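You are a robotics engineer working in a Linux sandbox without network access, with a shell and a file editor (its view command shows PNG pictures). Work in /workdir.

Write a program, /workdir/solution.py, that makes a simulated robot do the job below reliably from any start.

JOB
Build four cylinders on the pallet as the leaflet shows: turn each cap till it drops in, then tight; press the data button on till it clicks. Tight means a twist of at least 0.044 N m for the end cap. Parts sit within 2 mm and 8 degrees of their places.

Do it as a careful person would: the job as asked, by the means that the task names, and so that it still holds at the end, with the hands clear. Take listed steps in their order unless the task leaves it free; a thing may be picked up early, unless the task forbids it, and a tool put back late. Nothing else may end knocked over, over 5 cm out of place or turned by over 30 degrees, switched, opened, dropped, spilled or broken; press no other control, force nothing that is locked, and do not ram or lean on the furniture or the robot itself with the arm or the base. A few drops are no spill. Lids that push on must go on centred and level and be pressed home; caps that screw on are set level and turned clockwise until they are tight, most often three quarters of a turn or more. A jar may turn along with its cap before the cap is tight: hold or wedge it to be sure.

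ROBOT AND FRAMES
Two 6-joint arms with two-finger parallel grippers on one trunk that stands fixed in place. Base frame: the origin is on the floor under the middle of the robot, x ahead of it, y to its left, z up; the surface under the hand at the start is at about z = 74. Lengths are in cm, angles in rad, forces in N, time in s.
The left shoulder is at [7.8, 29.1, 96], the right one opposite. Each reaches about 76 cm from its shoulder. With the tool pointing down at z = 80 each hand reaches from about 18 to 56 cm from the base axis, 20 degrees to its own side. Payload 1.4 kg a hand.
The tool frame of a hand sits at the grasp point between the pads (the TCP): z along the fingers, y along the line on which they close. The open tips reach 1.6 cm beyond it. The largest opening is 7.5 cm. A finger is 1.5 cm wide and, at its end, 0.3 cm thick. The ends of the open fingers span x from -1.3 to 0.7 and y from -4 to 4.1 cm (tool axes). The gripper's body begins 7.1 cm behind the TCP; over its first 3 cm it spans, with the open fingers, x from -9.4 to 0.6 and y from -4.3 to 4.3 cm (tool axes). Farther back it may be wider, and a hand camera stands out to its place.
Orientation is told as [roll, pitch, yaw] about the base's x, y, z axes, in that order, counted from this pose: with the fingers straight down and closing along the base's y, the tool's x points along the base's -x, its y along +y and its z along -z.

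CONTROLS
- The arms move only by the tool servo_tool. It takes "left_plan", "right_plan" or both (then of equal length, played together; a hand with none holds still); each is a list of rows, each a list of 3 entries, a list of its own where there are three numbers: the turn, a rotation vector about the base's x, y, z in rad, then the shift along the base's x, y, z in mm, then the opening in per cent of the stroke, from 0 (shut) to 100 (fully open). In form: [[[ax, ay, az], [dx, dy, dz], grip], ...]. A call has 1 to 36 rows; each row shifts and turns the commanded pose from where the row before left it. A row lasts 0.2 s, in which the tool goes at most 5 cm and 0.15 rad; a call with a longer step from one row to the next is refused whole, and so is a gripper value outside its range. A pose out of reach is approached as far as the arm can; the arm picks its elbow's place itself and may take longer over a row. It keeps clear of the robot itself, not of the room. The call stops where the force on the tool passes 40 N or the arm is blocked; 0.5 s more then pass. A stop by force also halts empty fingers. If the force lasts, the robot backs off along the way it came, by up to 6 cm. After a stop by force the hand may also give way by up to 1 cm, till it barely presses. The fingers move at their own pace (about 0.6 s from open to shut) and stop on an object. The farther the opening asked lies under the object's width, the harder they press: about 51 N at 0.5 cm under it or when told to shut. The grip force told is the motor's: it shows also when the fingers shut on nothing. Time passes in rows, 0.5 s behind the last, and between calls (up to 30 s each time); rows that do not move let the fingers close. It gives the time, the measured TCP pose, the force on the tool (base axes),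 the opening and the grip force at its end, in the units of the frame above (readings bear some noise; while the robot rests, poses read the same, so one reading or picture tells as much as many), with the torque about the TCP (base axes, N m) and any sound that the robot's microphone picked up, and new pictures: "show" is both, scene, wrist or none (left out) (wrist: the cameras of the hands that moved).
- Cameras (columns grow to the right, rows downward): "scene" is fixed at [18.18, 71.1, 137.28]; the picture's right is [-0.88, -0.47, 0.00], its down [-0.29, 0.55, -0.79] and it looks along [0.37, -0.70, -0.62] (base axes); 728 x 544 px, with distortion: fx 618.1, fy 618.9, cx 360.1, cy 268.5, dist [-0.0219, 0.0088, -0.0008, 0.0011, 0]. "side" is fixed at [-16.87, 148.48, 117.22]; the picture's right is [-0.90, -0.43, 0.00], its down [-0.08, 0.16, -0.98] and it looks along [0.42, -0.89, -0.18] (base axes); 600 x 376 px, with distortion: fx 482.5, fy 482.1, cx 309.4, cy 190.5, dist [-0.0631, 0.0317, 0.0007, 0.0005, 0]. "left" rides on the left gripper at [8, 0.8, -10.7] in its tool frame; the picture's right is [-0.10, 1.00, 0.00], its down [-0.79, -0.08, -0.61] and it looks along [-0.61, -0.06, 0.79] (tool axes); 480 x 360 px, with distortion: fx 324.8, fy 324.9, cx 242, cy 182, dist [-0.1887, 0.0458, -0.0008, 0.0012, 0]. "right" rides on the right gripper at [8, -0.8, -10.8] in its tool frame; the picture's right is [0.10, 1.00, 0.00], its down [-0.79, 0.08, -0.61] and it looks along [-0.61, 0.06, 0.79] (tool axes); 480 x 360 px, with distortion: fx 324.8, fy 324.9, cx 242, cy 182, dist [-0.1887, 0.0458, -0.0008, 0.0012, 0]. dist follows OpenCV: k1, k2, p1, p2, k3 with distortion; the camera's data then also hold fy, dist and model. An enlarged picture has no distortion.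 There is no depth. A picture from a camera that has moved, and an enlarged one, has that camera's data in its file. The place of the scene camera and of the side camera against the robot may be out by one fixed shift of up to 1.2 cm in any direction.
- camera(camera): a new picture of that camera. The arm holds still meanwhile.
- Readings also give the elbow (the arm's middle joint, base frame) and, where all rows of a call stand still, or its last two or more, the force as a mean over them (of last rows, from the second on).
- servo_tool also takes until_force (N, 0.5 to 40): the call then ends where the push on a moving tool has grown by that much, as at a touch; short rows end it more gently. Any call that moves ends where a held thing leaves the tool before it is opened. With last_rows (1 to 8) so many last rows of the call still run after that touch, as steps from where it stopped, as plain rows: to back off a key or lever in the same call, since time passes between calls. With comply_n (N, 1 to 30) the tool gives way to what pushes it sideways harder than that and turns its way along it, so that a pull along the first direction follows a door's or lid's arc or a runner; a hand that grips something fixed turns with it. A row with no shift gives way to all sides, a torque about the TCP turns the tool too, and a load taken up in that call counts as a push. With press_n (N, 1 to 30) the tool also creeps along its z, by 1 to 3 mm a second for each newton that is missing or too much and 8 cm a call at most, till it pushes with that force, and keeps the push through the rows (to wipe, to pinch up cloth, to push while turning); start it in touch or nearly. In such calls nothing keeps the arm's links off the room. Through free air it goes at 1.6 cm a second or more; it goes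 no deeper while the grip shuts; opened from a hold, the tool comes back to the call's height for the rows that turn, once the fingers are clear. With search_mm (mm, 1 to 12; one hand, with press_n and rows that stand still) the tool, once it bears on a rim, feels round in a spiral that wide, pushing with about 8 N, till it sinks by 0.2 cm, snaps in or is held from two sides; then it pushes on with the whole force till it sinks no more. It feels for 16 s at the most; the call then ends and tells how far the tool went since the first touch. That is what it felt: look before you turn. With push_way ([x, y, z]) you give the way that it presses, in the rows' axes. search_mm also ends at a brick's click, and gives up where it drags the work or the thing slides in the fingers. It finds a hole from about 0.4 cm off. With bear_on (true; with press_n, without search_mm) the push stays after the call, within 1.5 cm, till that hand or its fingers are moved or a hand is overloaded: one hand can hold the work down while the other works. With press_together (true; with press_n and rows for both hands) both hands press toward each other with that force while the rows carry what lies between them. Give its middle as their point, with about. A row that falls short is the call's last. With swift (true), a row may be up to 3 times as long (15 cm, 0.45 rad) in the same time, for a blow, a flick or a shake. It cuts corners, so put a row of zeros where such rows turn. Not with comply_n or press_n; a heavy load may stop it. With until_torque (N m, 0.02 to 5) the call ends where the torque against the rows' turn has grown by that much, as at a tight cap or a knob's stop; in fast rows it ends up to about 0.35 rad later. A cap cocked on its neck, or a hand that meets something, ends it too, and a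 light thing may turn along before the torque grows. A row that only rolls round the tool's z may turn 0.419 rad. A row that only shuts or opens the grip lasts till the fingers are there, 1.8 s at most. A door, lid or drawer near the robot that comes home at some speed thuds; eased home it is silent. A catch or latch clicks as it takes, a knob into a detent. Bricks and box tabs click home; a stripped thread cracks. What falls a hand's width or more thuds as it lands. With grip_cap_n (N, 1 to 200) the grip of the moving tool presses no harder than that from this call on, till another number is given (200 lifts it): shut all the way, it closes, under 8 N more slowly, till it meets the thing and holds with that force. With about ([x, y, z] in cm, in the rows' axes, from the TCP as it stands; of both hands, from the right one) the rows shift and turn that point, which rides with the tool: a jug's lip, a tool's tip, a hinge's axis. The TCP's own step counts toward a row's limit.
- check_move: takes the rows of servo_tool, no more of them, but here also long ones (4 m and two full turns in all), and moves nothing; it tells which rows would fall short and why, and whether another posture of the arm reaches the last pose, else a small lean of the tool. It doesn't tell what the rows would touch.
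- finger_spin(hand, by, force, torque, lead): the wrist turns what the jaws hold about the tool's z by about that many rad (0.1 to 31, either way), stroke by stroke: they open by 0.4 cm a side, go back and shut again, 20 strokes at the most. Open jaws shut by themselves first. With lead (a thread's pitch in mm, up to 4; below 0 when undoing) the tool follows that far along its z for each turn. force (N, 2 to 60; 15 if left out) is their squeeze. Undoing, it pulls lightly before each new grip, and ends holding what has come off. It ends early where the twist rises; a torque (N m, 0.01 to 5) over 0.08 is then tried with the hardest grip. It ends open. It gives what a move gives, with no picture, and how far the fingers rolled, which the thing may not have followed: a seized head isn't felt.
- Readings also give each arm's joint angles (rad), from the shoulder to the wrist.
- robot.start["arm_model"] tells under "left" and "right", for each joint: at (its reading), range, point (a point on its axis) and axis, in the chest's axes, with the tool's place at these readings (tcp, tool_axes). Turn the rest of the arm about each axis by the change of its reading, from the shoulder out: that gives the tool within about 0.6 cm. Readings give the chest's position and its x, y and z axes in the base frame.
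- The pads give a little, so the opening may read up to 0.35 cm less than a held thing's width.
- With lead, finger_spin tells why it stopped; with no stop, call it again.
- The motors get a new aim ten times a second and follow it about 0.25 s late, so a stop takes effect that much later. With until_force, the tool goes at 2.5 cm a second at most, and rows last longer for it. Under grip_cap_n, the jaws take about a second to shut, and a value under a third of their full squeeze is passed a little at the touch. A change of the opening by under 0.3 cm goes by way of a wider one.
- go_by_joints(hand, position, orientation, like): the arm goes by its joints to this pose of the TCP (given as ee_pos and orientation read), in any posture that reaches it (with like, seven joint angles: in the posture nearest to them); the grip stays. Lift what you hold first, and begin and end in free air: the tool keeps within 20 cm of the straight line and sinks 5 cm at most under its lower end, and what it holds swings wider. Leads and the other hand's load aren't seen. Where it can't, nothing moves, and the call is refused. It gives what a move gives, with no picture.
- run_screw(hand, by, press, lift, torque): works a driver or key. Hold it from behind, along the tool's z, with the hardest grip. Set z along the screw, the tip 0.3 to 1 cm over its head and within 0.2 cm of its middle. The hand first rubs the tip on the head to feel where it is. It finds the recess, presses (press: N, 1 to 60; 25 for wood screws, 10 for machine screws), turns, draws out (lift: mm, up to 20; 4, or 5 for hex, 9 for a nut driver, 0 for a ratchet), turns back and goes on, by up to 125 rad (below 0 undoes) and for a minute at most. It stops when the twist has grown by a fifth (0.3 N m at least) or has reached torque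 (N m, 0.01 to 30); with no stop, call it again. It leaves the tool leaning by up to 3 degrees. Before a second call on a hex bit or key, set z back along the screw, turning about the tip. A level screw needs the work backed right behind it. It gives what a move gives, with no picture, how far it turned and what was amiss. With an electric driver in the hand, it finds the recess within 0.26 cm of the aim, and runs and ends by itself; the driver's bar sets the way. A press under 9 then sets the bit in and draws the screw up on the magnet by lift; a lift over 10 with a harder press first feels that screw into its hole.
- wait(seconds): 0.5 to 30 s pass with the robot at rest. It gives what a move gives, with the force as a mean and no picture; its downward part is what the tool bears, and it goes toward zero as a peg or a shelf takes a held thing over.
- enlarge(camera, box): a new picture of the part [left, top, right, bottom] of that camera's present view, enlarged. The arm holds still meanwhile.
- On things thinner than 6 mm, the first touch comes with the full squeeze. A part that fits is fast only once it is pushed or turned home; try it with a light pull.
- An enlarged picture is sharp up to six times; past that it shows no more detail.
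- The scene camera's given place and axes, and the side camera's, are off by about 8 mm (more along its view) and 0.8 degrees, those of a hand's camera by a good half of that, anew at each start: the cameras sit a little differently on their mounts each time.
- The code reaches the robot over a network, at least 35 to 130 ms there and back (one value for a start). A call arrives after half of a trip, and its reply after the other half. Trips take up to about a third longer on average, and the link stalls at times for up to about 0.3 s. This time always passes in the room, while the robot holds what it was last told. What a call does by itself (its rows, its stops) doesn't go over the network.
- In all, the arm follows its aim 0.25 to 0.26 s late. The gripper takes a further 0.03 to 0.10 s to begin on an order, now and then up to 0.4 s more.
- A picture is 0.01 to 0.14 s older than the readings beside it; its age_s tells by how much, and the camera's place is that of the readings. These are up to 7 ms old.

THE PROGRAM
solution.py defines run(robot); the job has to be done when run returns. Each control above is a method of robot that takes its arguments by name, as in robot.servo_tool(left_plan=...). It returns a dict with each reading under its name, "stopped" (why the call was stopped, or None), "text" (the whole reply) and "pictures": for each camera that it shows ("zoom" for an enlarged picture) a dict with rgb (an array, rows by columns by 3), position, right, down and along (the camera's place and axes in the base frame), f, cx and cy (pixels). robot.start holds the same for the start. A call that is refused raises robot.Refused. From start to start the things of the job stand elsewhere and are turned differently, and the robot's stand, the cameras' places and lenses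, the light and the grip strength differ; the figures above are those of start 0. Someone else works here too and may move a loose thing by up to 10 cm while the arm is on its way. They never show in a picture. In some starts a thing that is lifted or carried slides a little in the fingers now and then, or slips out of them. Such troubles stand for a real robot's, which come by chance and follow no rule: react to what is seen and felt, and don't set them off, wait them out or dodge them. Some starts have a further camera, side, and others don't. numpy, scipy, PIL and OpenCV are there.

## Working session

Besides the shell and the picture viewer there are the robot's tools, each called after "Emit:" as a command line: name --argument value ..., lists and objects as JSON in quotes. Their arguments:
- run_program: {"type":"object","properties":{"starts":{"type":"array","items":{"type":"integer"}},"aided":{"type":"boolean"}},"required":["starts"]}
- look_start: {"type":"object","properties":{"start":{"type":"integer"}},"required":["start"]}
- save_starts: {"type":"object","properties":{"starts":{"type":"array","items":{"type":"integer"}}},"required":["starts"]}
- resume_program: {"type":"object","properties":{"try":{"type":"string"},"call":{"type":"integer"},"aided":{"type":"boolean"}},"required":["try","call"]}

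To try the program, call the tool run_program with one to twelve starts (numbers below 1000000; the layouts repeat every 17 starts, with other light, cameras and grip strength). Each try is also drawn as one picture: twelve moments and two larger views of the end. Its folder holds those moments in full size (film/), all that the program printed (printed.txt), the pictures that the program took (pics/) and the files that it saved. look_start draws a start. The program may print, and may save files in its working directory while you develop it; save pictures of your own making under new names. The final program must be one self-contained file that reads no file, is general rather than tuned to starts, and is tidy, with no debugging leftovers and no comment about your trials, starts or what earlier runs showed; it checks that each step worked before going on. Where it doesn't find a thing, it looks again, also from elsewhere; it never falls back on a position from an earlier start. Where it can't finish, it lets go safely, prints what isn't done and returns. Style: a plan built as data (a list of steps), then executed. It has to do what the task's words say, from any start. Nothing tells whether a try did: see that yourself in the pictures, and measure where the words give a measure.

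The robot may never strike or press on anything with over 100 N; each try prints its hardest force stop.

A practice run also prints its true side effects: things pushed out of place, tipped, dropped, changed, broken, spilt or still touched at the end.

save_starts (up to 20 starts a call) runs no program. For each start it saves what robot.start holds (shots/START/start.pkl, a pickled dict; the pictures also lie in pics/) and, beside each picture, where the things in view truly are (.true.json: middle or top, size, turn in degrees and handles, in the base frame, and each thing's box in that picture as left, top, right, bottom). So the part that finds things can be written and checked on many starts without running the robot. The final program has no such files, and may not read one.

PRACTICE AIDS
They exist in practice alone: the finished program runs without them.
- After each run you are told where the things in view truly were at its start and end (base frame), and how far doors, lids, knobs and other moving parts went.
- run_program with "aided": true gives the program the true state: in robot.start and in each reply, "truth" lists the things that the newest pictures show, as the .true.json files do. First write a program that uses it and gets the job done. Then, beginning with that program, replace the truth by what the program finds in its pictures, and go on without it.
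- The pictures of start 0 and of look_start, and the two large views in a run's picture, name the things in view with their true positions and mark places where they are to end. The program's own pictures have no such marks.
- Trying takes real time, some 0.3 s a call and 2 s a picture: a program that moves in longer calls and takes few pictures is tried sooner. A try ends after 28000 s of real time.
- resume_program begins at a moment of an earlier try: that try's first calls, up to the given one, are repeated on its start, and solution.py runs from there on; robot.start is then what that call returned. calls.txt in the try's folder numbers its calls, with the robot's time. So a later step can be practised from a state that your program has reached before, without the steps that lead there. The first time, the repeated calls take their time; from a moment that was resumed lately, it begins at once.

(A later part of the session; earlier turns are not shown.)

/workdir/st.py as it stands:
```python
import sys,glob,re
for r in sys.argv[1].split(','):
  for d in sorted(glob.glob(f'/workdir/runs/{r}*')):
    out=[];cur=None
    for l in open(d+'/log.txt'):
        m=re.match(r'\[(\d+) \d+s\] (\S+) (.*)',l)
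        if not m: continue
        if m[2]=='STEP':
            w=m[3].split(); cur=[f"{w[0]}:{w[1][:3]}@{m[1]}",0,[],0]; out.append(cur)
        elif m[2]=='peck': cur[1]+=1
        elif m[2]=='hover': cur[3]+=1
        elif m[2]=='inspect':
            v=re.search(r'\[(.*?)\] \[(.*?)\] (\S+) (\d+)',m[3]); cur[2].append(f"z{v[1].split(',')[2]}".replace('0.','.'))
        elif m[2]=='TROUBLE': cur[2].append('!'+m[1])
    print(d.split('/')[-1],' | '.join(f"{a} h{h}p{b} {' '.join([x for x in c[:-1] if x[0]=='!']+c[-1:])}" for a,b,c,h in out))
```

Emit:
run_program --starts '[17,19,21,33,27,32,24,25,31,26,28,29]' --aided true

```text
start 17: the program ran to its end; ended at 1630 s after 1284 calls; force stops 0; side effects: none; picture: runs/040_start17/film.png
truly, at the start (base frame, cm): workpiece pallet middle [55.2, 6.6, 76.4], turned 92.0 degrees; wide-bore barrel middle [32.5, 19.8, 75.2], turned -121.0 degrees; large piston middle [40.6, 29.1, 75.1], turned -40.0 degrees; coil spring middle [52.4, 28.5, 74.8], turned 38.0 degrees; narrow-bore barrel middle [59.0, 36.9, 75.2], turned -32.0 degrees; small piston middle [36.5, -8.8, 75.1], turned -24.0 degrees; coil spring middle [32.4, -12.5, 74.8], turned -18.0 degrees; wide-bore barrel middle [39.6, 13.9, 75.2], turned 171.0 degrees; large piston middle [46.3, 16.5, 75.1], turned 153.0 degrees; coil spring middle [38.1, 2.9, 74.8], turned 24.0 degrees; narrow-bore barrel middle [61.6, 20.9, 75.2], turned 63.0 degrees; small piston middle [27.7, 27.6, 75.1], turned 104.0 degrees; coil spring middle [54.2, -12.4, 74.8], turned -50.0 degrees; end cap middle [60.3, -19.8, 74.4], turned 6.0 degrees; end cap middle [50.4, -4.3, 74.4], turned 40.0 degrees; end cap middle [42.3, -11.1, 74.4], turned -89.0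 degrees
truly, at the end (base frame, cm): workpiece pallet middle [55.3, 6.5, 76.4], turned 92.0 degrees; wide-bore barrel middle [49.7, 9.6, 78.7], turned -109.0 degrees; large piston middle [49.7, 9.5, 78.8], turned -37.0 degrees; coil spring middle [49.7, 9.5, 79.0], turned 15.0 degrees; narrow-bore barrel middle [60.8, 10.0, 78.7], turned -123.0 degrees; small piston middle [49.9, 2.9, 78.8], turned -6.0 degrees; coil spring middle [60.8, 10.0, 79.0], turned 15.0 degrees; wide-bore barrel middle [60.9, 3.4, 78.7], turned 30.0 degrees; large piston middle [60.9, 3.4, 78.8], turned 0.0 degrees; coil spring middle [60.8, 3.3, 79.0], turned -104.0 degrees; narrow-bore barrel middle [49.9, 3.0, 78.7], turned 23.0 degrees; small piston middle [60.7, 10.0, 78.8], turned 144.0 degrees; coil spring middle [49.9, 3.0, 79.0], turned -31.0 degrees; end cap middle [60.9, 3.4, 80.0], turned 151.0 degrees; end cap middle [50.4, -4.3, 74.4], turned 40.0 degrees; end cap middle [42.3, -11.1, 74.4], turned -89.0 degrees
large piston at pocket 2: the large piston would not go in
large piston at pocket 2: the large piston would not go in
end cap at pocket 1: the end cap did not get tight
end cap at pocket 1: the end cap did not get tight
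end cap at pocket 1: the end cap is not seen on its place
end cap at pocket 1: the end cap did not get tight
[1278 1616s] GAVE UP 16 end cap at pocket 1 the end cap did not get tight
[1284 1630s] real 2715.01 cpu 161.24

start 19: the program ran to its end; ended at 878 s after 820 calls; force stops 0; side effects: none; picture: runs/040_start19/film.png
truly, at the start (base frame, cm): workpiece pallet middle [58.0, -9.3, 76.4], turned -174.0 degrees; wide-bore barrel middle [41.8, 6.0, 75.2], turned 60.0 degrees; large piston middle [39.9, -16.7, 75.1], turned -110.0 degrees; coil spring middle [52.4, 10.7, 74.8], turned 158.0 degrees; narrow-bore barrel middle [64.7, 23.3, 75.2], turned 112.0 degrees; small piston middle [46.1, -24.4, 75.1], turned 18.0 degrees; coil spring middle [54.4, -32.6, 74.8], turned 121.0 degrees; wide-bore barrel middle [52.1, 18.6, 75.2], turned 149.0 degrees; large piston middle [33.0, -19.5, 75.1], turned 27.0 degrees; coil spring middle [37.3, -32.6, 74.8], turned 11.0 degrees; narrow-bore barrel middle [34.9, 17.3, 75.2], turned 93.0 degrees; small piston middle [53.3, 6.3, 75.1], turned 170.0 degrees; coil spring middle [33.8, -11.3, 74.8], turned -152.0 degrees; end cap middle [44.1, -30.3, 74.4], turned 0.0 degrees; end cap middle [53.6, -38.9, 74.4], turned 6.0 degrees; end cap middle [41.0, -37.9, 74.4], turned -123.0 degrees
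truly, at the end (base frame, cm): workpiece pallet middle [58.0, -9.3, 76.4], turned -174.0 degrees; wide-bore barrel middle [55.3, -15.2, 78.7], turned 30.0 degrees; large piston middle [60.7, -3.5, 78.8], turned -107.0 degrees; coil spring middle [54.2, -4.2, 79.0], turned 178.0 degrees; narrow-bore barrel middle [61.8, -14.5, 78.7], turned 60.0 degrees; small piston middle [54.2, -4.2, 78.8], turned 39.0 degrees; coil spring middle [55.2, -15.1, 79.0], turned 139.0 degrees; wide-bore barrel middle [60.6, -3.4, 78.7], turned 116.0 degrees; large piston middle [55.2, -15.2, 78.8], turned 21.0 degrees; coil spring middle [61.8, -14.5, 79.0], turned 30.0 degrees; narrow-bore barrel middle [54.1, -4.2, 78.7], turned 62.0 degrees; small piston middle [61.8, -14.6, 78.8], turned 148.0 degrees; coil spring middle [60.7, -3.3, 79.0], turned -174.0 degrees; end cap middle [44.1, -30.3, 74.4], turned 0.0 degrees; end cap middle [60.7, -3.3, 80.3], turned 88.0 degrees; end cap middle [41.0, -37.9, 74.4], turned -123.0 degrees
end cap at pocket 1: the fingers did not get round the barrel
end cap at pocket 1: the end cap is out of reach
end cap at pocket 1: the end cap is out of reach
end cap at pocket 1: the end cap is out of reach
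[814 870s] GAVE UP 15 end cap at pocket 1 the end cap is out of reach
[820 878s] real 1470.71 cpu 112.83

start 21: the program ran to its end; ended at 514 s after 979 calls; force stops 0; side effects: none; picture: runs/040_start21/film.png
truly, at the start (base frame, cm): workpiece pallet middle [53.7, 7.3, 76.4], turned 96.0 degrees; wide-bore barrel middle [46.2, 18.3, 75.2], turned 16.0 degrees; large piston middle [40.5, 17.9, 75.1], turned 114.0 degrees; coil spring middle [40.4, -30.3, 74.8], turned -169.0 degrees; narrow-bore barrel middle [31.2, 6.9, 75.2], turned 90.0 degrees; small piston middle [36.8, 26.8, 75.1], turned -71.0 degrees; coil spring middle [55.9, -17.3, 74.8], turned 38.0 degrees; wide-bore barrel middle [51.3, 25.6, 75.2], turned -87.0 degrees; large piston middle [39.7, -4.1, 75.1], turned -122.0 degrees; coil spring middle [29.8, 20.5, 74.8], turned -135.0 degrees; narrow-bore barrel middle [68.4, 27.1, 75.2], turned -157.0 degrees; small piston middle [59.7, 19.7, 75.1], turned 64.0 degrees; coil spring middle [48.1, -5.0, 74.8], turned -3.0 degrees; end cap middle [33.2, -28.1, 74.4], turned 121.0 degrees; end cap middle [37.4, -19.0, 74.4], turned -149.0 degrees; end cap middle [33.6, -3.5, 74.4], turned -107.0 degrees
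truly, at the end (base frame, cm): workpiece pallet middle [53.7, 7.3, 76.4], turned 96.0 degrees; wide-bore barrel middle [59.6, 4.5, 78.7], turned 7.0 degrees; large piston middle [40.5, 17.9, 75.1], turned 114.0 degrees; coil spring middle [40.4, -30.3, 74.8], turned -169.0 degrees; narrow-bore barrel middle [48.6, 3.4, 78.7], turned 101.0 degrees; small piston middle [36.8, 26.8, 75.1], turned -71.0 degrees; coil spring middle [55.9, -17.3, 74.8], turned 38.0 degrees; wide-bore barrel middle [51.3, 25.6, 75.2], turned -87.0 degrees; large piston middle [39.7, -4.1, 75.1], turned -122.0 degrees; coil spring middle [29.8, 20.5, 74.8], turned -135.0 degrees; narrow-bore barrel middle [74.9, 26.8, 75.2], turned -159.0 degrees; small piston middle [59.7, 19.7, 75.1], turned 64.0 degrees; coil spring middle [48.1, -5.0, 74.8], turned -3.0 degrees; end cap middle [33.2, -28.1, 74.4], turned 121.0 degrees; end cap middle [37.4, -19.0, 74.4], turned -149.0 degrees; end cap middle [33.6, -3.5, 74.4], turned -107.0 degrees
narrow-bore barrel at pocket 4: no way was found to carry the narrow-bore barrel
narrow-bore barrel at pocket 4: no way was found to carry the narrow-bore barrel
narrow-bore barrel at pocket 4: no way was found to carry the narrow-bore barrel
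narrow-bore barrel at pocket 4: no way was found to carry the narrow-bore barrel
[973 502s] GAVE UP 5 narrow-bore barrel at pocket 4 no way was found to carry the narrow-bore barrel
[979 514s] real 1289.59 cpu 133.72

start 33: the program ran to its end; ended at 1158 s after 997 calls; force stops 0; side effects: none; picture: runs/040_start33/film.png
truly, at the start (base frame, cm): workpiece pallet middle [48.8, -7.5, 76.4], turned 180.0 degrees; wide-bore barrel middle [62.8, 28.2, 75.2], turned -100.0 degrees; large piston middle [30.3, -1.2, 75.1], turned 15.0 degrees; coil spring middle [47.7, -19.4, 74.8], turned -164.0 degrees; narrow-bore barrel middle [39.6, 19.7, 75.2], turned 177.0 degrees; small piston middle [62.5, -18.6, 75.1], turned 15.0 degrees; coil spring middle [43.0, 5.3, 74.8], turned 27.0 degrees; wide-bore barrel middle [56.9, 17.4, 75.2], turned -136.0 degrees; large piston middle [33.1, 16.7, 75.1], turned 90.0 degrees; coil spring middle [34.6, -15.4, 74.8], turned -142.0 degrees; narrow-bore barrel middle [53.5, 6.4, 75.2], turned 166.0 degrees; small piston middle [29.2, 20.6, 75.1], turned 157.0 degrees; coil spring middle [38.8, -35.5, 74.8], turned -63.0 degrees; end cap middle [53.9, -37.4, 74.4], turned -125.0 degrees; end cap middle [72.0, -31.4, 74.4], turned 46.0 degrees; end cap middle [58.7, -7.2, 74.4], turned 2.0 degrees
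truly, at the end (base frame, cm): workpiece pallet middle [48.9, -7.5, 76.4], turned -179.0 degrees; wide-bore barrel middle [45.6, -13.0, 78.7], turned -165.0 degrees; large piston middle [45.5, -13.0, 78.8], turned -14.0 degrees; coil spring middle [45.6, -2.0, 79.0], turned -147.0 degrees; narrow-bore barrel middle [52.2, -13.1, 78.7], turned 139.0 degrees; small piston middle [52.3, -13.0, 78.8], turned 18.0 degrees; coil spring middle [52.2, -1.9, 79.0], turned 53.0 degrees; wide-bore barrel middle [52.2, -1.9, 78.7], turned -172.0 degrees; large piston middle [52.1, -1.9, 78.8], turned 60.0 degrees; coil spring middle [52.3, -13.0, 79.0], turned -151.0 degrees; narrow-bore barrel middle [45.6, -2.1, 78.7], turned -141.0 degrees; small piston middle [45.6, -2.1, 78.8], turned 180.0 degrees; coil spring middle [45.5, -13.1, 79.0], turned -33.0 degrees; end cap middle [45.6, -2.1, 80.0], turned -133.0 degrees; end cap middle [52.2, -1.9, 80.0], turned 79.0 degrees; end cap middle [58.7, -7.2, 74.4], turned 2.0 degrees
narrow-bore barrel at pocket 3: the narrow-bore barrel is not where it was seen
end cap at pocket 1: the end cap is not where it was seen
end cap at pocket 2: the end cap is not where it was seen
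end cap at pocket 2: the end cap is not where it was seen
end cap at pocket 2: the end cap is not where it was seen
end cap at pocket 2: the end cap is not where it was seen
[991 1144s] GAVE UP 21 end cap at pocket 2 the end cap is not where it was seen
[997 1158s] real 1943.42 cpu 140.95

start 27: the program ran to its end; ended at 1366 s after 1211 calls; force stops 1, the hardest at 40 N; side effects: none; picture: runs/040_start27/film.png
truly, at the start (base frame, cm): workpiece pallet middle [38.5, -1.0, 76.4], turned -171.0 degrees; wide-bore barrel middle [27.2, 20.6, 75.2], turned 83.0 degrees; large piston middle [26.9, 3.5, 75.1], turned -82.0 degrees; coil spring middle [33.3, 21.9, 74.8], turned -148.0 degrees; narrow-bore barrel middle [55.7, 32.5, 75.2], turned -136.0 degrees; small piston middle [27.4, 27.2, 75.1], turned -106.0 degrees; coil spring middle [38.9, -20.7, 74.8], turned 157.0 degrees; wide-bore barrel middle [38.5, 23.5, 75.2], turned 92.0 degrees; large piston middle [59.6, 24.6, 75.1], turned 85.0 degrees; coil spring middle [22.0, -3.1, 74.8], turned -136.0 degrees; narrow-bore barrel middle [46.0, 20.1, 75.2], turned 87.0 degrees; small piston middle [29.3, 37.6, 75.1], turned 67.0 degrees; coil spring middle [18.9, 1.0, 74.8], turned 156.0 degrees; end cap middle [43.4, -33.2, 74.4], turned 91.0 degrees; end cap middle [51.7, -21.4, 74.4], turned -100.0 degrees; end cap middle [49.9, 2.9, 74.4], turned -15.0 degrees
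truly, at the end (base frame, cm): workpiece pallet middle [38.4, -1.0, 76.4], turned -171.0 degrees; wide-bore barrel middle [36.1, -7.0, 78.7], turned 31.0 degrees; large piston middle [36.1, -6.9, 78.8], turned -156.0 degrees; coil spring middle [42.7, -5.9, 79.0], turned -176.0 degrees; narrow-bore barrel middle [42.7, -5.9, 78.7], turned -103.0 degrees; coil spring middle [36.0, -6.8, 79.0], turned 163.0 degrees; wide-bore barrel middle [40.9, 4.9, 78.7], turned 57.0 degrees; large piston middle [40.9, 4.9, 78.8], turned 46.0 degrees; narrow-bore barrel middle [34.3, 4.0, 78.7], turned 35.0 degrees; end cap middle [40.9, 4.9, 80.0], turned 169.0 degrees; end cap middle [42.7, -5.9, 80.0], turned 148.0 degrees; end cap middle [34.3, 4.0, 80.0], turned -86.0 degrees; end cap middle [36.1, -7.0, 80.0], turned 9.0 degrees; data button middle [38.4, -1.0, 78.9], turned 144.0 degrees; silencer middle [23.3, 42.7, 76.6], turned -90.0 degrees; supply fitting middle [23.3, 37.7, 75.7], turned -90.0 degrees
data button on the pin: the data button is not where it was seen
large piston at pocket 2: the large piston would not go in
end cap at pocket 3: the end cap is not where it was seen
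end cap at pocket 3: the end cap is not where it was seen
end cap at pocket 3: the end cap is not where it was seen
[1211 1366s] real 2281.15 cpu 181.54

start 32: the program ran to its end; ended at 234 s after 330 calls; force stops 0; side effects: none; picture: runs/040_start32/film.png
truly, at the start (base frame, cm): workpiece pallet middle [40.3, 4.2, 76.4], turned -88.0 degrees; wide-bore barrel middle [48.8, 17.6, 75.2], turned 95.0 degrees; large piston middle [38.8, 16.5, 75.1], turned 76.0 degrees; coil spring middle [25.3, -7.9, 74.8], turned 11.0 degrees; narrow-bore barrel middle [33.8, 25.8, 75.2], turned 60.0 degrees; small piston middle [21.3, 21.1, 75.1], turned -11.0 degrees; coil spring middle [21.7, -8.7, 74.8], turned -3.0 degrees; wide-bore barrel middle [26.0, 11.9, 75.2], turned 117.0 degrees; large piston middle [41.0, 33.9, 75.1], turned 158.0 degrees; coil spring middle [46.4, -17.9, 74.8], turned 170.0 degrees; narrow-bore barrel middle [30.5, 34.3, 75.2], turned -83.0 degrees; small piston middle [18.3, 29.8, 75.1], turned -129.0 degrees; coil spring middle [31.3, -8.1, 74.8], turned 73.0 degrees; end cap middle [28.8, -14.7, 74.4], turned 64.0 degrees; end cap middle [22.4, 3.0, 74.4], turned 17.0 degrees; end cap middle [51.1, -7.6, 74.4], turned 89.0 degrees
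truly, at the end (base frame, cm): workpiece pallet middle [40.3, 4.2, 76.4], turned -88.0 degrees; wide-bore barrel middle [48.8, 17.6, 75.2], turned 95.0 degrees; large piston middle [38.8, 16.5, 75.1], turned 76.0 degrees; coil spring middle [25.3, -7.9, 74.8], turned 11.0 degrees; narrow-bore barrel middle [33.8, 25.8, 75.2], turned 60.0 degrees; small piston middle [21.3, 21.1, 75.1], turned -11.0 degrees; coil spring middle [21.7, -8.7, 74.8], turned -3.0 degrees; wide-bore barrel middle [26.0, 11.9, 75.2], turned 117.0 degrees; large piston middle [41.0, 33.9, 75.1], turned 158.0 degrees; coil spring middle [46.4, -17.9, 74.8], turned 170.0 degrees; narrow-bore barrel middle [30.5, 34.3, 75.2], turned -83.0 degrees; small piston middle [18.3, 29.8, 75.1], turned -129.0 degrees; coil spring middle [31.3, -8.1, 74.8], turned 73.0 degrees; end cap middle [28.8, -14.7, 74.4], turned 64.0 degrees; end cap middle [22.4, 3.0, 74.4], turned 17.0 degrees; end cap middle [51.1, -7.6, 74.4], turned 89.0 degrees
the right hand's fingers were not made out; its camera is taken as given
data button on the pin: the data button is not seen on its place
data button on the pin: the data button is not seen on its place
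data button on the pin: the data button is not seen on its place
data button on the pin: the data button is not seen on its place
[324 222s] GAVE UP 1 data button on the pin the data button is not seen on its place
[330 234s] real 467.58 cpu 27.55

start 24: the program ran to its end; ended at 295 s after 337 calls; force stops 0; side effects: wj piston is still touched; picture: runs/040_start24/film.png
truly, at the start (base frame, cm): workpiece pallet middle [44.4, 13.4, 76.4], turned 173.0 degrees; wide-bore barrel middle [29.4, 18.8, 75.2], turned 148.0 degrees; large piston middle [49.2, 39.4, 75.1], turned 54.0 degrees; coil spring middle [38.3, -20.0, 74.8], turned 38.0 degrees; narrow-bore barrel middle [20.8, 15.0, 75.2], turned 49.0 degrees; small piston middle [25.1, 30.1, 75.1], turned -83.0 degrees; coil spring middle [36.3, -15.0, 74.8], turned -1.0 degrees; wide-bore barrel middle [47.3, 28.3, 75.2], turned 64.0 degrees; large piston middle [28.5, 13.5, 75.1], turned -178.0 degrees; coil spring middle [43.2, -3.8, 74.8], turned -101.0 degrees; narrow-bore barrel middle [26.3, 36.6, 75.2], turned 137.0 degrees; small piston middle [29.0, 3.8, 75.1], turned -91.0 degrees; coil spring middle [40.1, -14.5, 74.8], turned -110.0 degrees; end cap middle [24.9, -1.4, 74.4], turned 22.0 degrees; end cap middle [23.3, -13.4, 74.4], turned 86.0 degrees; end cap middle [20.2, 7.9, 74.4], turned -117.0 degrees
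truly, at the end (base frame, cm): workpiece pallet middle [44.6, 13.4, 76.4], turned 172.0 degrees; wide-bore barrel middle [40.5, 8.3, 78.7], turned 171.0 degrees; large piston middle [49.2, 39.4, 75.1], turned 54.0 degrees; coil spring middle [38.3, -20.0, 74.8], turned 38.0 degrees; narrow-bore barrel middle [42.1, 19.3, 78.7], turned 62.0 degrees; small piston middle [25.1, 30.1, 75.1], turned -83.0 degrees; coil spring middle [36.3, -15.0, 74.8], turned -1.0 degrees; wide-bore barrel middle [48.7, 18.5, 78.7], turned 51.0 degrees; large piston middle [21.5, 40.2, 97.8], turned -123.0 degrees; coil spring middle [43.2, -3.8, 74.8], turned -101.0 degrees; narrow-bore barrel middle [47.1, 7.4, 78.7], turned 45.0 degrees; small piston middle [29.0, 3.8, 75.1], turned -91.0 degrees; coil spring middle [40.1, -14.5, 74.8], turned -110.0 degrees; end cap middle [24.9, -1.4, 74.4], turned 22.0 degrees; end cap middle [23.3, -13.4, 74.4], turned 86.0 degrees; end cap middle [20.2, 7.9, 74.4], turned -117.0 degrees
large piston at pocket 1: the pallet is not where it was
large piston at pocket 1: no room was found to put the large piston down
large piston at pocket 1: no room was found to put the large piston down
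large piston at pocket 1: no room was found to put the large piston down
[331 286s] GAVE UP 7 large piston at pocket 1 no room was found to put the large piston down
in clearing up: no room was found to put the large piston down
[337 295s] real 544.55 cpu 41.54

start 25: the program ran to its end; ended at 890 s after 865 calls; force stops 0; side effects: none; picture: runs/040_start25/film.png
truly, at the start (base frame, cm): workpiece pallet middle [38.8, -2.5, 76.4], turned 180.0 degrees; wide-bore barrel middle [52.1, 2.4, 75.2], turned 167.0 degrees; large piston middle [22.3, 15.6, 75.1], turned 166.0 degrees; coil spring middle [40.7, -24.0, 74.8], turned -121.0 degrees; narrow-bore barrel middle [50.2, 13.0, 75.2], turned -164.0 degrees; small piston middle [32.8, 23.5, 75.1], turned 50.0 degrees; coil spring middle [21.9, -21.1, 74.8], turned 165.0 degrees; wide-bore barrel middle [36.8, -17.6, 75.2], turned 87.0 degrees; large piston middle [22.5, 2.4, 75.1], turned 87.0 degrees; coil spring middle [36.7, -22.9, 74.8], turned 78.0 degrees; narrow-bore barrel middle [51.5, -7.6, 75.2], turned -66.0 degrees; small piston middle [35.2, 16.3, 75.1], turned 149.0 degrees; coil spring middle [53.3, -13.0, 74.8], turned -95.0 degrees; end cap middle [24.3, -14.3, 74.4], turned 105.0 degrees; end cap middle [47.7, -17.9, 74.4], turned 67.0 degrees; end cap middle [34.4, 11.0, 74.4], turned 110.0 degrees
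truly, at the end (base frame, cm): workpiece pallet middle [38.8, -2.5, 76.4], turned -180.0 degrees; wide-bore barrel middle [42.1, 3.0, 78.7], turned -155.0 degrees; large piston middle [35.5, -8.1, 78.8], turned 87.0 degrees; coil spring middle [35.4, 2.9, 79.0], turned -81.0 degrees; narrow-bore barrel middle [35.4, 2.9, 78.7], turned 160.0 degrees; small piston middle [35.4, 3.0, 78.8], turned 21.0 degrees; coil spring middle [35.0, -8.9, 80.8], turned 158.0 degrees; wide-bore barrel middle [35.5, -8.1, 78.7], turned 102.0 degrees; large piston middle [42.1, 3.1, 78.8], turned 108.0 degrees; narrow-bore barrel middle [42.1, -8.0, 78.7], turned -32.0 degrees; small piston middle [42.1, -7.9, 78.8], turned 117.0 degrees; coil spring middle [42.1, 3.1, 79.0], turned -60.0 degrees; end cap middle [24.3, -14.3, 74.4], turned 105.0 degrees; end cap middle [47.7, -17.9, 74.4], turned 67.0 degrees; end cap middle [34.4, 11.0, 74.4], turned 110.0 degrees; end cap middle [28.5, -0.4, 74.4], turned -95.0 degrees
large piston at pocket 1: the large piston is not where it was seen
large piston at pocket 2: the large piston would not go in
spring at pocket 2: the spring is not seen on its place
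spring at pocket 2: the spring is not seen on its place
spring at pocket 2: the spring is not seen on its place
spring at pocket 2: the spring is not seen on its place
[859 876s] GAVE UP 14 spring at pocket 2 the spring is not seen on its place
[865 890s] real 1592.23 cpu 136.94

start 31: the program ran to its end; ended at 1301 s after 1183 calls; force stops 0; side effects: none; picture: runs/040_start31/film.png
truly, at the start (base frame, cm): workpiece pallet middle [50.4, 21.9, 76.4], turned 178.0 degrees; wide-bore barrel middle [66.1, 9.3, 75.2], turned 46.0 degrees; large piston middle [60.2, 41.2, 75.1], turned -88.0 degrees; coil spring middle [28.3, -0.7, 74.8], turned -99.0 degrees; narrow-bore barrel middle [39.9, 33.0, 75.2], turned -107.0 degrees; small piston middle [38.6, 42.4, 75.1], turned 140.0 degrees; coil spring middle [28.3, -9.1, 74.8], turned -107.0 degrees; wide-bore barrel middle [63.8, 27.5, 75.2], turned -67.0 degrees; large piston middle [60.0, 18.3, 75.1], turned 173.0 degrees; coil spring middle [33.5, -19.6, 74.8], turned 166.0 degrees; narrow-bore barrel middle [32.3, 31.7, 75.2], turned -21.0 degrees; small piston middle [47.4, 8.8, 75.1], turned -97.0 degrees; coil spring middle [40.2, 3.0, 74.8], turned 164.0 degrees; end cap middle [34.5, -3.0, 74.4], turned -8.0 degrees; end cap middle [54.6, 7.3, 74.4], turned 136.0 degrees; end cap middle [51.3, -4.1, 74.4], turned 19.0 degrees
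truly, at the end (base frame, cm): workpiece pallet middle [50.4, 21.9, 76.4], turned 178.0 degrees; wide-bore barrel middle [54.0, 27.3, 78.7], turned 40.0 degrees; large piston middle [47.0, 16.5, 78.8], turned -130.0 degrees; coil spring middle [47.1, 16.4, 79.0], turned -76.0 degrees; narrow-bore barrel middle [53.7, 16.2, 78.7], turned -141.0 degrees; small piston middle [47.4, 27.5, 78.8], turned 161.0 degrees; coil spring middle [54.0, 27.2, 79.0], turned -61.0 degrees; wide-bore barrel middle [47.0, 16.5, 78.7], turned -52.0 degrees; large piston middle [54.1, 27.4, 78.8], turned 157.0 degrees; narrow-bore barrel middle [47.4, 27.6, 78.7], turned -38.0 degrees; small piston middle [53.6, 16.3, 78.8], turned -89.0 degrees; coil spring middle [47.4, 27.5, 79.0], turned -173.0 degrees; end cap middle [47.4, 27.6, 80.0], turned -44.0 degrees; end cap middle [54.0, 27.3, 80.0], turned 49.0 degrees; end cap middle [47.0, 16.5, 80.0], turned -34.0 degrees; end cap middle [53.7, 16.2, 80.0], turned -20.0 degrees
narrow-bore barrel at pocket 4: the narrow-bore barrel is not where it was seen
narrow-bore barrel at pocket 4: the narrow-bore barrel is not where it was seen
narrow-bore barrel at pocket 4: the narrow-bore barrel is not where it was seen
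small piston at pocket 3: the small piston is not where it was seen
[1183 1301s] real 2245.83 cpu 142.54

start 26: the program ran to its end; ended at 389 s after 499 calls; force stops 0; side effects: none; picture: runs/040_start26/film.png
truly, at the start (base frame, cm): workpiece pallet middle [34.6, 1.5, 76.4], turned 2.0 degrees; wide-bore barrel middle [37.9, 26.3, 75.2], turned 56.0 degrees; large piston middle [28.4, 19.0, 75.1], turned 149.0 degrees; coil spring middle [23.4, -20.6, 74.8], turned -116.0 degrees; narrow-bore barrel middle [35.4, 18.0, 75.2], turned 169.0 degrees; small piston middle [43.8, 10.6, 75.1], turned 83.0 degrees; coil spring middle [49.7, -5.7, 74.8], turned -9.0 degrees; wide-bore barrel middle [55.1, 24.2, 75.2], turned 78.0 degrees; large piston middle [54.8, 7.8, 75.1], turned -77.0 degrees; coil spring middle [40.3, -27.1, 74.8], turned -78.0 degrees; narrow-bore barrel middle [44.4, 19.5, 75.2], turned 81.0 degrees; small piston middle [23.5, 17.3, 75.1], turned 146.0 degrees; coil spring middle [48.0, -25.3, 74.8], turned 140.0 degrees; end cap middle [38.9, -32.9, 74.4], turned 28.0 degrees; end cap middle [28.7, -13.6, 74.4], turned 57.0 degrees; end cap middle [40.9, -17.8, 74.4], turned -72.0 degrees
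truly, at the end (base frame, cm): workpiece pallet middle [34.6, 1.5, 76.4], turned 2.0 degrees; wide-bore barrel middle [31.5, -4.2, 78.7], turned 25.0 degrees; large piston middle [28.4, 19.0, 75.1], turned 149.0 degrees; coil spring middle [23.4, -20.6, 74.8], turned -116.0 degrees; narrow-bore barrel middle [38.2, -4.0, 78.7], turned 144.0 degrees; small piston middle [43.8, 10.6, 75.1], turned 83.0 degrees; coil spring middle [49.7, -5.7, 74.8], turned -9.0 degrees; wide-bore barrel middle [37.9, 7.2, 78.7], turned 48.0 degrees; large piston middle [37.9, 7.1, 78.8], turned -108.0 degrees; coil spring middle [40.3, -27.1, 74.8], turned -78.0 degrees; narrow-bore barrel middle [31.2, 6.9, 78.7], turned 40.0 degrees; small piston middle [18.0, 10.1, 75.1], turned 149.0 degrees; coil spring middle [48.0, -25.3, 74.8], turned 140.0 degrees; end cap middle [38.9, -32.9, 74.4], turned 28.0 degrees; end cap middle [28.7, -13.6, 74.4], turned 57.0 degrees; end cap middle [40.9, -17.8, 74.4], turned -72.0 degrees
small piston at pocket 3: the small piston is not where it was seen
small piston at pocket 3: no way was found to carry the small piston
small piston at pocket 3: no way was found to carry the small piston
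small piston at pocket 3: no way was found to carry the small piston
[493 378s] GAVE UP 8 small piston at pocket 3 no way was found to carry the small piston
[499 389s] real 748.05 cpu 59.77

start 28: the program ran to its end; ended at 1581 s after 1436 calls; force stops 0; side effects: none; picture: runs/040_start28/film.png
truly, at the start (base frame, cm): workpiece pallet middle [46.2, 12.3, 76.4], turned 167.0 degrees; wide-bore barrel middle [47.4, 28.9, 75.2], turned 33.0 degrees; large piston middle [41.3, 30.1, 75.1], turned -80.0 degrees; coil spring middle [34.2, 19.6, 74.8], turned 91.0 degrees; narrow-bore barrel middle [41.4, 36.4, 75.2], turned -11.0 degrees; small piston middle [33.8, 7.6, 75.1], turned 125.0 degrees; coil spring middle [25.9, -4.1, 74.8], turned -161.0 degrees; wide-bore barrel middle [34.2, 2.6, 75.2], turned -102.0 degrees; large piston middle [32.7, 24.9, 75.1], turned -27.0 degrees; coil spring middle [24.9, -16.4, 74.8], turned -96.0 degrees; narrow-bore barrel middle [56.2, 26.6, 75.2], turned 155.0 degrees; small piston middle [55.2, 32.3, 75.1], turned 49.0 degrees; coil spring middle [28.4, 3.0, 74.8], turned 48.0 degrees; end cap middle [28.8, -9.7, 74.4], turned 147.0 degrees; end cap middle [36.1, -11.4, 74.4], turned -54.0 degrees; end cap middle [41.0, -20.1, 74.4], turned -22.0 degrees
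truly, at the end (base frame, cm): workpiece pallet middle [46.2, 12.2, 76.4], turned 167.0 degrees; wide-bore barrel middle [50.7, 16.8, 78.7], turned -4.0 degrees; large piston middle [50.7, 16.8, 78.8], turned -118.0 degrees; coil spring middle [50.5, 16.9, 79.0], turned 70.0 degrees; narrow-bore barrel middle [44.3, 18.4, 78.7], turned 56.0 degrees; small piston middle [44.3, 18.4, 78.8], turned 143.0 degrees; coil spring middle [44.3, 18.5, 79.0], turned -126.0 degrees; wide-bore barrel middle [41.6, 7.6, 78.7], turned -87.0 degrees; large piston middle [41.6, 7.5, 78.8], turned -90.0 degrees; coil spring middle [41.6, 7.3, 79.0], turned -78.0 degrees; narrow-bore barrel middle [48.2, 6.1, 78.7], turned 115.0 degrees; small piston middle [48.2, 6.1, 78.8], turned 6.0 degrees; coil spring middle [48.2, 6.1, 79.0], turned 34.0 degrees; end cap middle [44.3, 18.4, 80.0], turned 180.0 degrees; end cap middle [50.7, 16.8, 80.0], turned -109.0 degrees; end cap middle [41.6, 7.6, 80.0], turned -79.0 degrees
large piston at pocket 2: the large piston is not seen in the fingers
spring at pocket 3: the spring would not go in
end cap at pocket 2: the fingers did not get round the barrel
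[1436 1581s] real 2580.69 cpu 221.71

start 29: the program ran to its end; ended at 1484 s after 1229 calls; force stops 1, the hardest at 40 N; side effects: wj cap is still touched; picture: runs/040_start29/film.png
truly, at the start (base frame, cm): workpiece pallet middle [50.2, -3.4, 76.4], turned -178.0 degrees; wide-bore barrel middle [38.6, 23.9, 75.2], turned -89.0 degrees; large piston middle [47.1, -16.8, 75.1], turned -82.0 degrees; coil spring middle [28.5, 0.5, 74.8], turned -55.0 degrees; narrow-bore barrel middle [47.7, 17.2, 75.2], turned -97.0 degrees; small piston middle [63.0, -7.9, 75.1], turned -105.0 degrees; coil spring middle [63.6, -16.0, 74.8], turned 170.0 degrees; wide-bore barrel middle [61.1, 6.4, 75.2], turned 162.0 degrees; large piston middle [50.2, 23.0, 75.1], turned -22.0 degrees; coil spring middle [28.5, -32.1, 74.8], turned -169.0 degrees; narrow-bore barrel middle [59.1, 18.5, 75.2], turned 178.0 degrees; small piston middle [42.4, 9.9, 75.1], turned -109.0 degrees; coil spring middle [35.1, -19.6, 74.8], turned 12.0 degrees; end cap middle [58.3, -17.8, 74.4], turned -155.0 degrees; end cap middle [52.6, -25.0, 74.4], turned 101.0 degrees; end cap middle [34.9, -11.3, 74.4], turned 19.0 degrees
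truly, at the end (base frame, cm): workpiece pallet middle [50.8, -3.0, 76.4], turned 178.0 degrees; wide-bore barrel middle [47.2, -8.5, 78.7], turned -110.0 degrees; large piston middle [47.2, -8.5, 78.8], turned -71.0 degrees; coil spring middle [47.7, 2.7, 79.0], turned -32.0 degrees; narrow-bore barrel middle [47.7, 2.7, 78.7], turned -115.0 degrees; small piston middle [54.0, -8.7, 78.8], turned -116.0 degrees; coil spring middle [54.4, 2.5, 79.0], turned -169.0 degrees; wide-bore barrel middle [54.3, 2.4, 78.7], turned 126.0 degrees; large piston middle [54.3, 2.4, 78.8], turned -42.0 degrees; coil spring middle [47.3, -8.5, 79.0], turned 179.0 degrees; narrow-bore barrel middle [54.0, -8.7, 78.7], turned 99.0 degrees; small piston middle [47.7, 2.7, 78.8], turned -161.0 degrees; coil spring middle [53.9, -8.7, 79.0], turned 3.0 degrees; end cap middle [58.3, -17.8, 74.4], turned -155.0 degrees; end cap middle [54.0, -8.7, 80.0], turned 107.0 degrees; end cap middle [10.2, 1.1, 15.9], turned -98.0 degrees
wide-bore barrel at pocket 1: the pallet is not where it was
narrow-bore barrel at pocket 3: the pallet has moved away
small piston at pocket 4: the small piston would not go in
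end cap at pocket 1: the end cap is not seen on its place
end cap at pocket 4: the pallet is not where it was
end cap at pocket 4: the pallet is not where it was
end cap at pocket 4: the pallet is not where it was
end cap at pocket 4: the pallet is not where it was
end cap at pocket 4: the pallet is not where it was
[1223 1473s] GAVE UP 20 end cap at pocket 4 the pallet is not where it was
[1229 1484s] real 2384.36 cpu 238.76
```

```bash
cd /workdir
python3 st.py 040
```

```text
040_start17 0:fin@0 h0p0  | 1:dat@84 h2p1 z.03 | 2:dat@125 h0p0 z.03 | 3:wid@136 h4p2 z.04 | 4:nar@173 h1p1 z.03 | 5:nar@196 h6p2 z.03 | 6:wid@239 h2p1 z.02 | 7:lar@264 h3p1 z.05 | 8:sma@295 h14p5 z.11 | 9:sma@375 h2p1 z.1 | 10:lar@401 h53p24 !484 !611 z.1 | 11:spr@736 h3p1 z.12 | 12:spr@766 h5p1 z.2 | 13:spr@803 h9p2 z.15 | 14:spr@855 h2p1 z.39 | 15:end@882 h11p0 z.03 | 16:end@993 h0p0 !1061 !1134 !1202 !1278
040_start19 0:fin@0 h0p0  | 1:dat@74 h4p1 z.14 | 2:dat@111 h0p0 z.04 | 3:wid@124 h16p3 z.06 | 4:nar@219 h2p1 z.03 | 5:nar@268 h8p5 z.06 | 6:wid@330 h5p1 z.03 | 7:lar@367 h10p2 z.06 | 8:sma@424 h3p1 z.02 | 9:sma@456 h7p3 z.11 | 10:lar@504 h13p4 z.1 | 11:spr@574 h6p1 z.18 | 12:spr@616 h2p1 z.15 | 13:spr@655 h10p3 z.15 | 14:spr@713 h2p1 z.26 | 15:end@739 h4p0 !797 !804 !809 !814
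040_start21 0:fin@0 h0p0  | 1:dat@232 h3p1 z.15 | 2:dat@262 h0p0 z.02 | 3:wid@274 h1p1 z.03 | 4:nar@298 h8p3 z.14 | 5:nar@348 h0p0 !353 !560 !766 !973
040_start24 0:fin@0 h0p0  | 1:dat@78 h1p1 z.05 | 2:dat@115 h0p0 z.06 | 3:wid@126 h7p1 z.06 | 4:nar@167 h8p2 z.14 | 5:nar@213 h2p1 z.03 | 6:wid@238 h3p1 z.16 | 7:lar@266 h9p1 !316 !321 !326 !331
040_start25 0:fin@0 h0p0  | 1:dat@90 h3p1 z.03 | 2:dat@120 h0p0 z.03 | 3:wid@131 h5p3 z.09 | 4:nar@176 h3p1 z.03 | 5:nar@208 h10p4 z.02 | 6:wid@267 h18p5 z.15 | 7:lar@356 h1p1 !361 z.25 | 8:sma@392 h12p5 z.1 | 9:sma@466 h3p2 z.1 | 10:lar@500 h29p11 !611 z.11 | 11:spr@672 h6p1 z.15 | 12:spr@718 h3p2 z.17 | 13:spr@749 h4p1 z.2 | 14:spr@780 h9p1 !826 !839 !849 !859
040_start26 0:fin@0 h0p0  | 1:dat@129 h4p1 z.1 | 2:dat@162 h0p0 z-.01 | 3:wid@173 h7p2 z.03 | 4:nar@218 h17p4 z.1 | 5:nar@297 h13p5 z.11 | 6:wid@372 h5p1 z.15 | 7:lar@406 h2p1 z.12 | 8:sma@433 h0p0 !443 !485 !488 !493
040_start27 0:fin@0 h0p0  | 1:dat@69 h4p1 !75 z.15 | 2:dat@135 h0p0 z.04 | 3:wid@146 h2p1 z.17 | 4:nar@171 h6p1 z.03 | 5:nar@211 h4p2 z.06 | 6:wid@246 h4p2 z.11 | 7:lar@282 h1p1 z.06 | 8:sma@306 h2p1 z.17 | 9:sma@351 h4p1 z.17 | 10:lar@383 h31p12 !478 z.1 | 11:spr@559 h6p3 z.32 | 12:spr@614 h8p2 z.11 | 13:spr@662 h3p1 z.21 | 14:spr@706 h3p1 z.44 | 15:end@735 h3p0 z-.02 | 16:end@800 h0p0 z-.06 | 17:end@832 h11p0 !838 !862 !873 z.02 | 18:end@1017 h0p0 z-.06 | 19:end@1039 h8p0 z.03 | 20:end@1110 h0p0 z-.09 | 21:end@1142 h5p0 z.03 | 22:end@1174 h0p0 z-.13
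040_start28 0:fin@0 h0p0  | 1:dat@83 h6p1 z.13 | 2:dat@138 h0p0 z.0 | 3:wid@149 h3p1 z.12 | 4:nar@181 h4p1 z.07 | 5:nar@223 h1p1 z.12 | 6:wid@247 h8p2 z.2 | 7:lar@293 h12p3 z.12 | 8:sma@354 h2p1 z.14 | 9:sma@382 h5p2 z.15 | 10:lar@421 h25p6 !472 z.12 | 11:spr@559 h11p2 z.35 | 12:spr@615 h38p11 !730 z.09 | 13:spr@809 h20p4 z.24 | 14:spr@898 h5p1 z.53 | 15:end@932 h16p0 z.02 | 16:end@1070 h0p0 z-.09 | 17:end@1120 h7p0 z-.05 | 18:end@1187 h0p0 z-.0 | 19:end@1218 h2p0 z.03 | 20:end@1243 h0p0 z-.11 | 21:end@1274 h8p0 !1323 z.01 | 22:end@1380 h0p0 z-.29
040_start29 0:fin@0 h0p0  | 1:dat@86 h3p1 z.13 | 2:dat@119 h0p0 z.01 | 3:wid@130 h10p3 !146 z.06 | 4:nar@219 h5p1 !235 z.11 | 5:nar@294 h2p1 z.07 | 6:wid@322 h4p1 z.15 | 7:lar@358 h7p2 z.11 | 8:sma@405 h2p1 z.15 | 9:sma@433 h27p9 !543 z.14 | 10:lar@595 h10p4 z.13 | 11:spr@653 h3p1 z.25 | 12:spr@682 h10p4 z.23 | 13:spr@740 h1p1 z.14 | 14:spr@768 h2p1 z.45 | 15:end@796 h1p0 z-.44 | 16:end@864 h0p0 !871 z-.48 | 17:end@899 h3p0 z-.09 | 18:end@947 h0p0 z-.1 | 19:end@978 h13p0 !1033 z-.45 | 20:end@1111 h0p0 !1127 !1159 !1191 !1223
040_start31 0:fin@0 h0p0  | 1:dat@69 h6p1 z.18 | 2:dat@107 h0p0 z.03 | 3:wid@118 h11p3 z.09 | 4:nar@194 h8p2 z.11 | 5:nar@240 h2p1 !245 !256 !268 z.05 | 6:wid@330 h6p2 z.04 | 7:lar@372 h4p1 z.07 | 8:sma@407 h7p3 !412 z.13 | 9:sma@499 h4p2 z.12 | 10:lar@536 h2p1 z.05 | 11:spr@561 h3p1 z.3 | 12:spr@589 h6p2 z.27 | 13:spr@646 h6p3 z.21 | 14:spr@692 h2p1 z.38 | 15:end@717 h9p0 z.04 | 16:end@804 h0p0 z-.06 | 17:end@835 h3p0 z-.01 | 18:end@901 h0p0 z.0 | 19:end@960 h7p0 z.02 | 20:end@1024 h0p0 z-.1 | 21:end@1073 h6p0 z.02 | 22:end@1136 h0p0 z-.08
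040_start32 0:fin@0 h0p0  | 1:dat@116 h45p5 !297 !306 !315 !324
040_start33 0:fin@0 h0p0  | 1:dat@89 h3p1 z.13 | 2:dat@120 h0p0 z.01 | 3:wid@131 h3p1 z-.0 | 4:nar@162 h3p1 !171 z.06 | 5:nar@211 h6p2 z.04 | 6:wid@255 h2p1 z.06 | 7:lar@301 h3p1 z.04 | 8:sma@329 h3p1 z.14 | 9:sma@359 h2p1 z.14 | 10:lar@385 h4p2 z.11 | 11:spr@422 h3p1 z.31 | 12:spr@451 h8p5 z.34 | 13:spr@511 h2p1 z.28 | 14:spr@538 h2p1 z.29 | 15:end@568 h4p0 !580 z.03 | 16:end@639 h0p0 z-.1 | 17:end@670 h7p0 z-.01 | 18:end@768 h0p0 z-.03 | 19:end@799 h6p0 z.02 | 20:end@851 h0p0 z.07 | 21:end@882 h0p0 !888 !922 !946 !991
```

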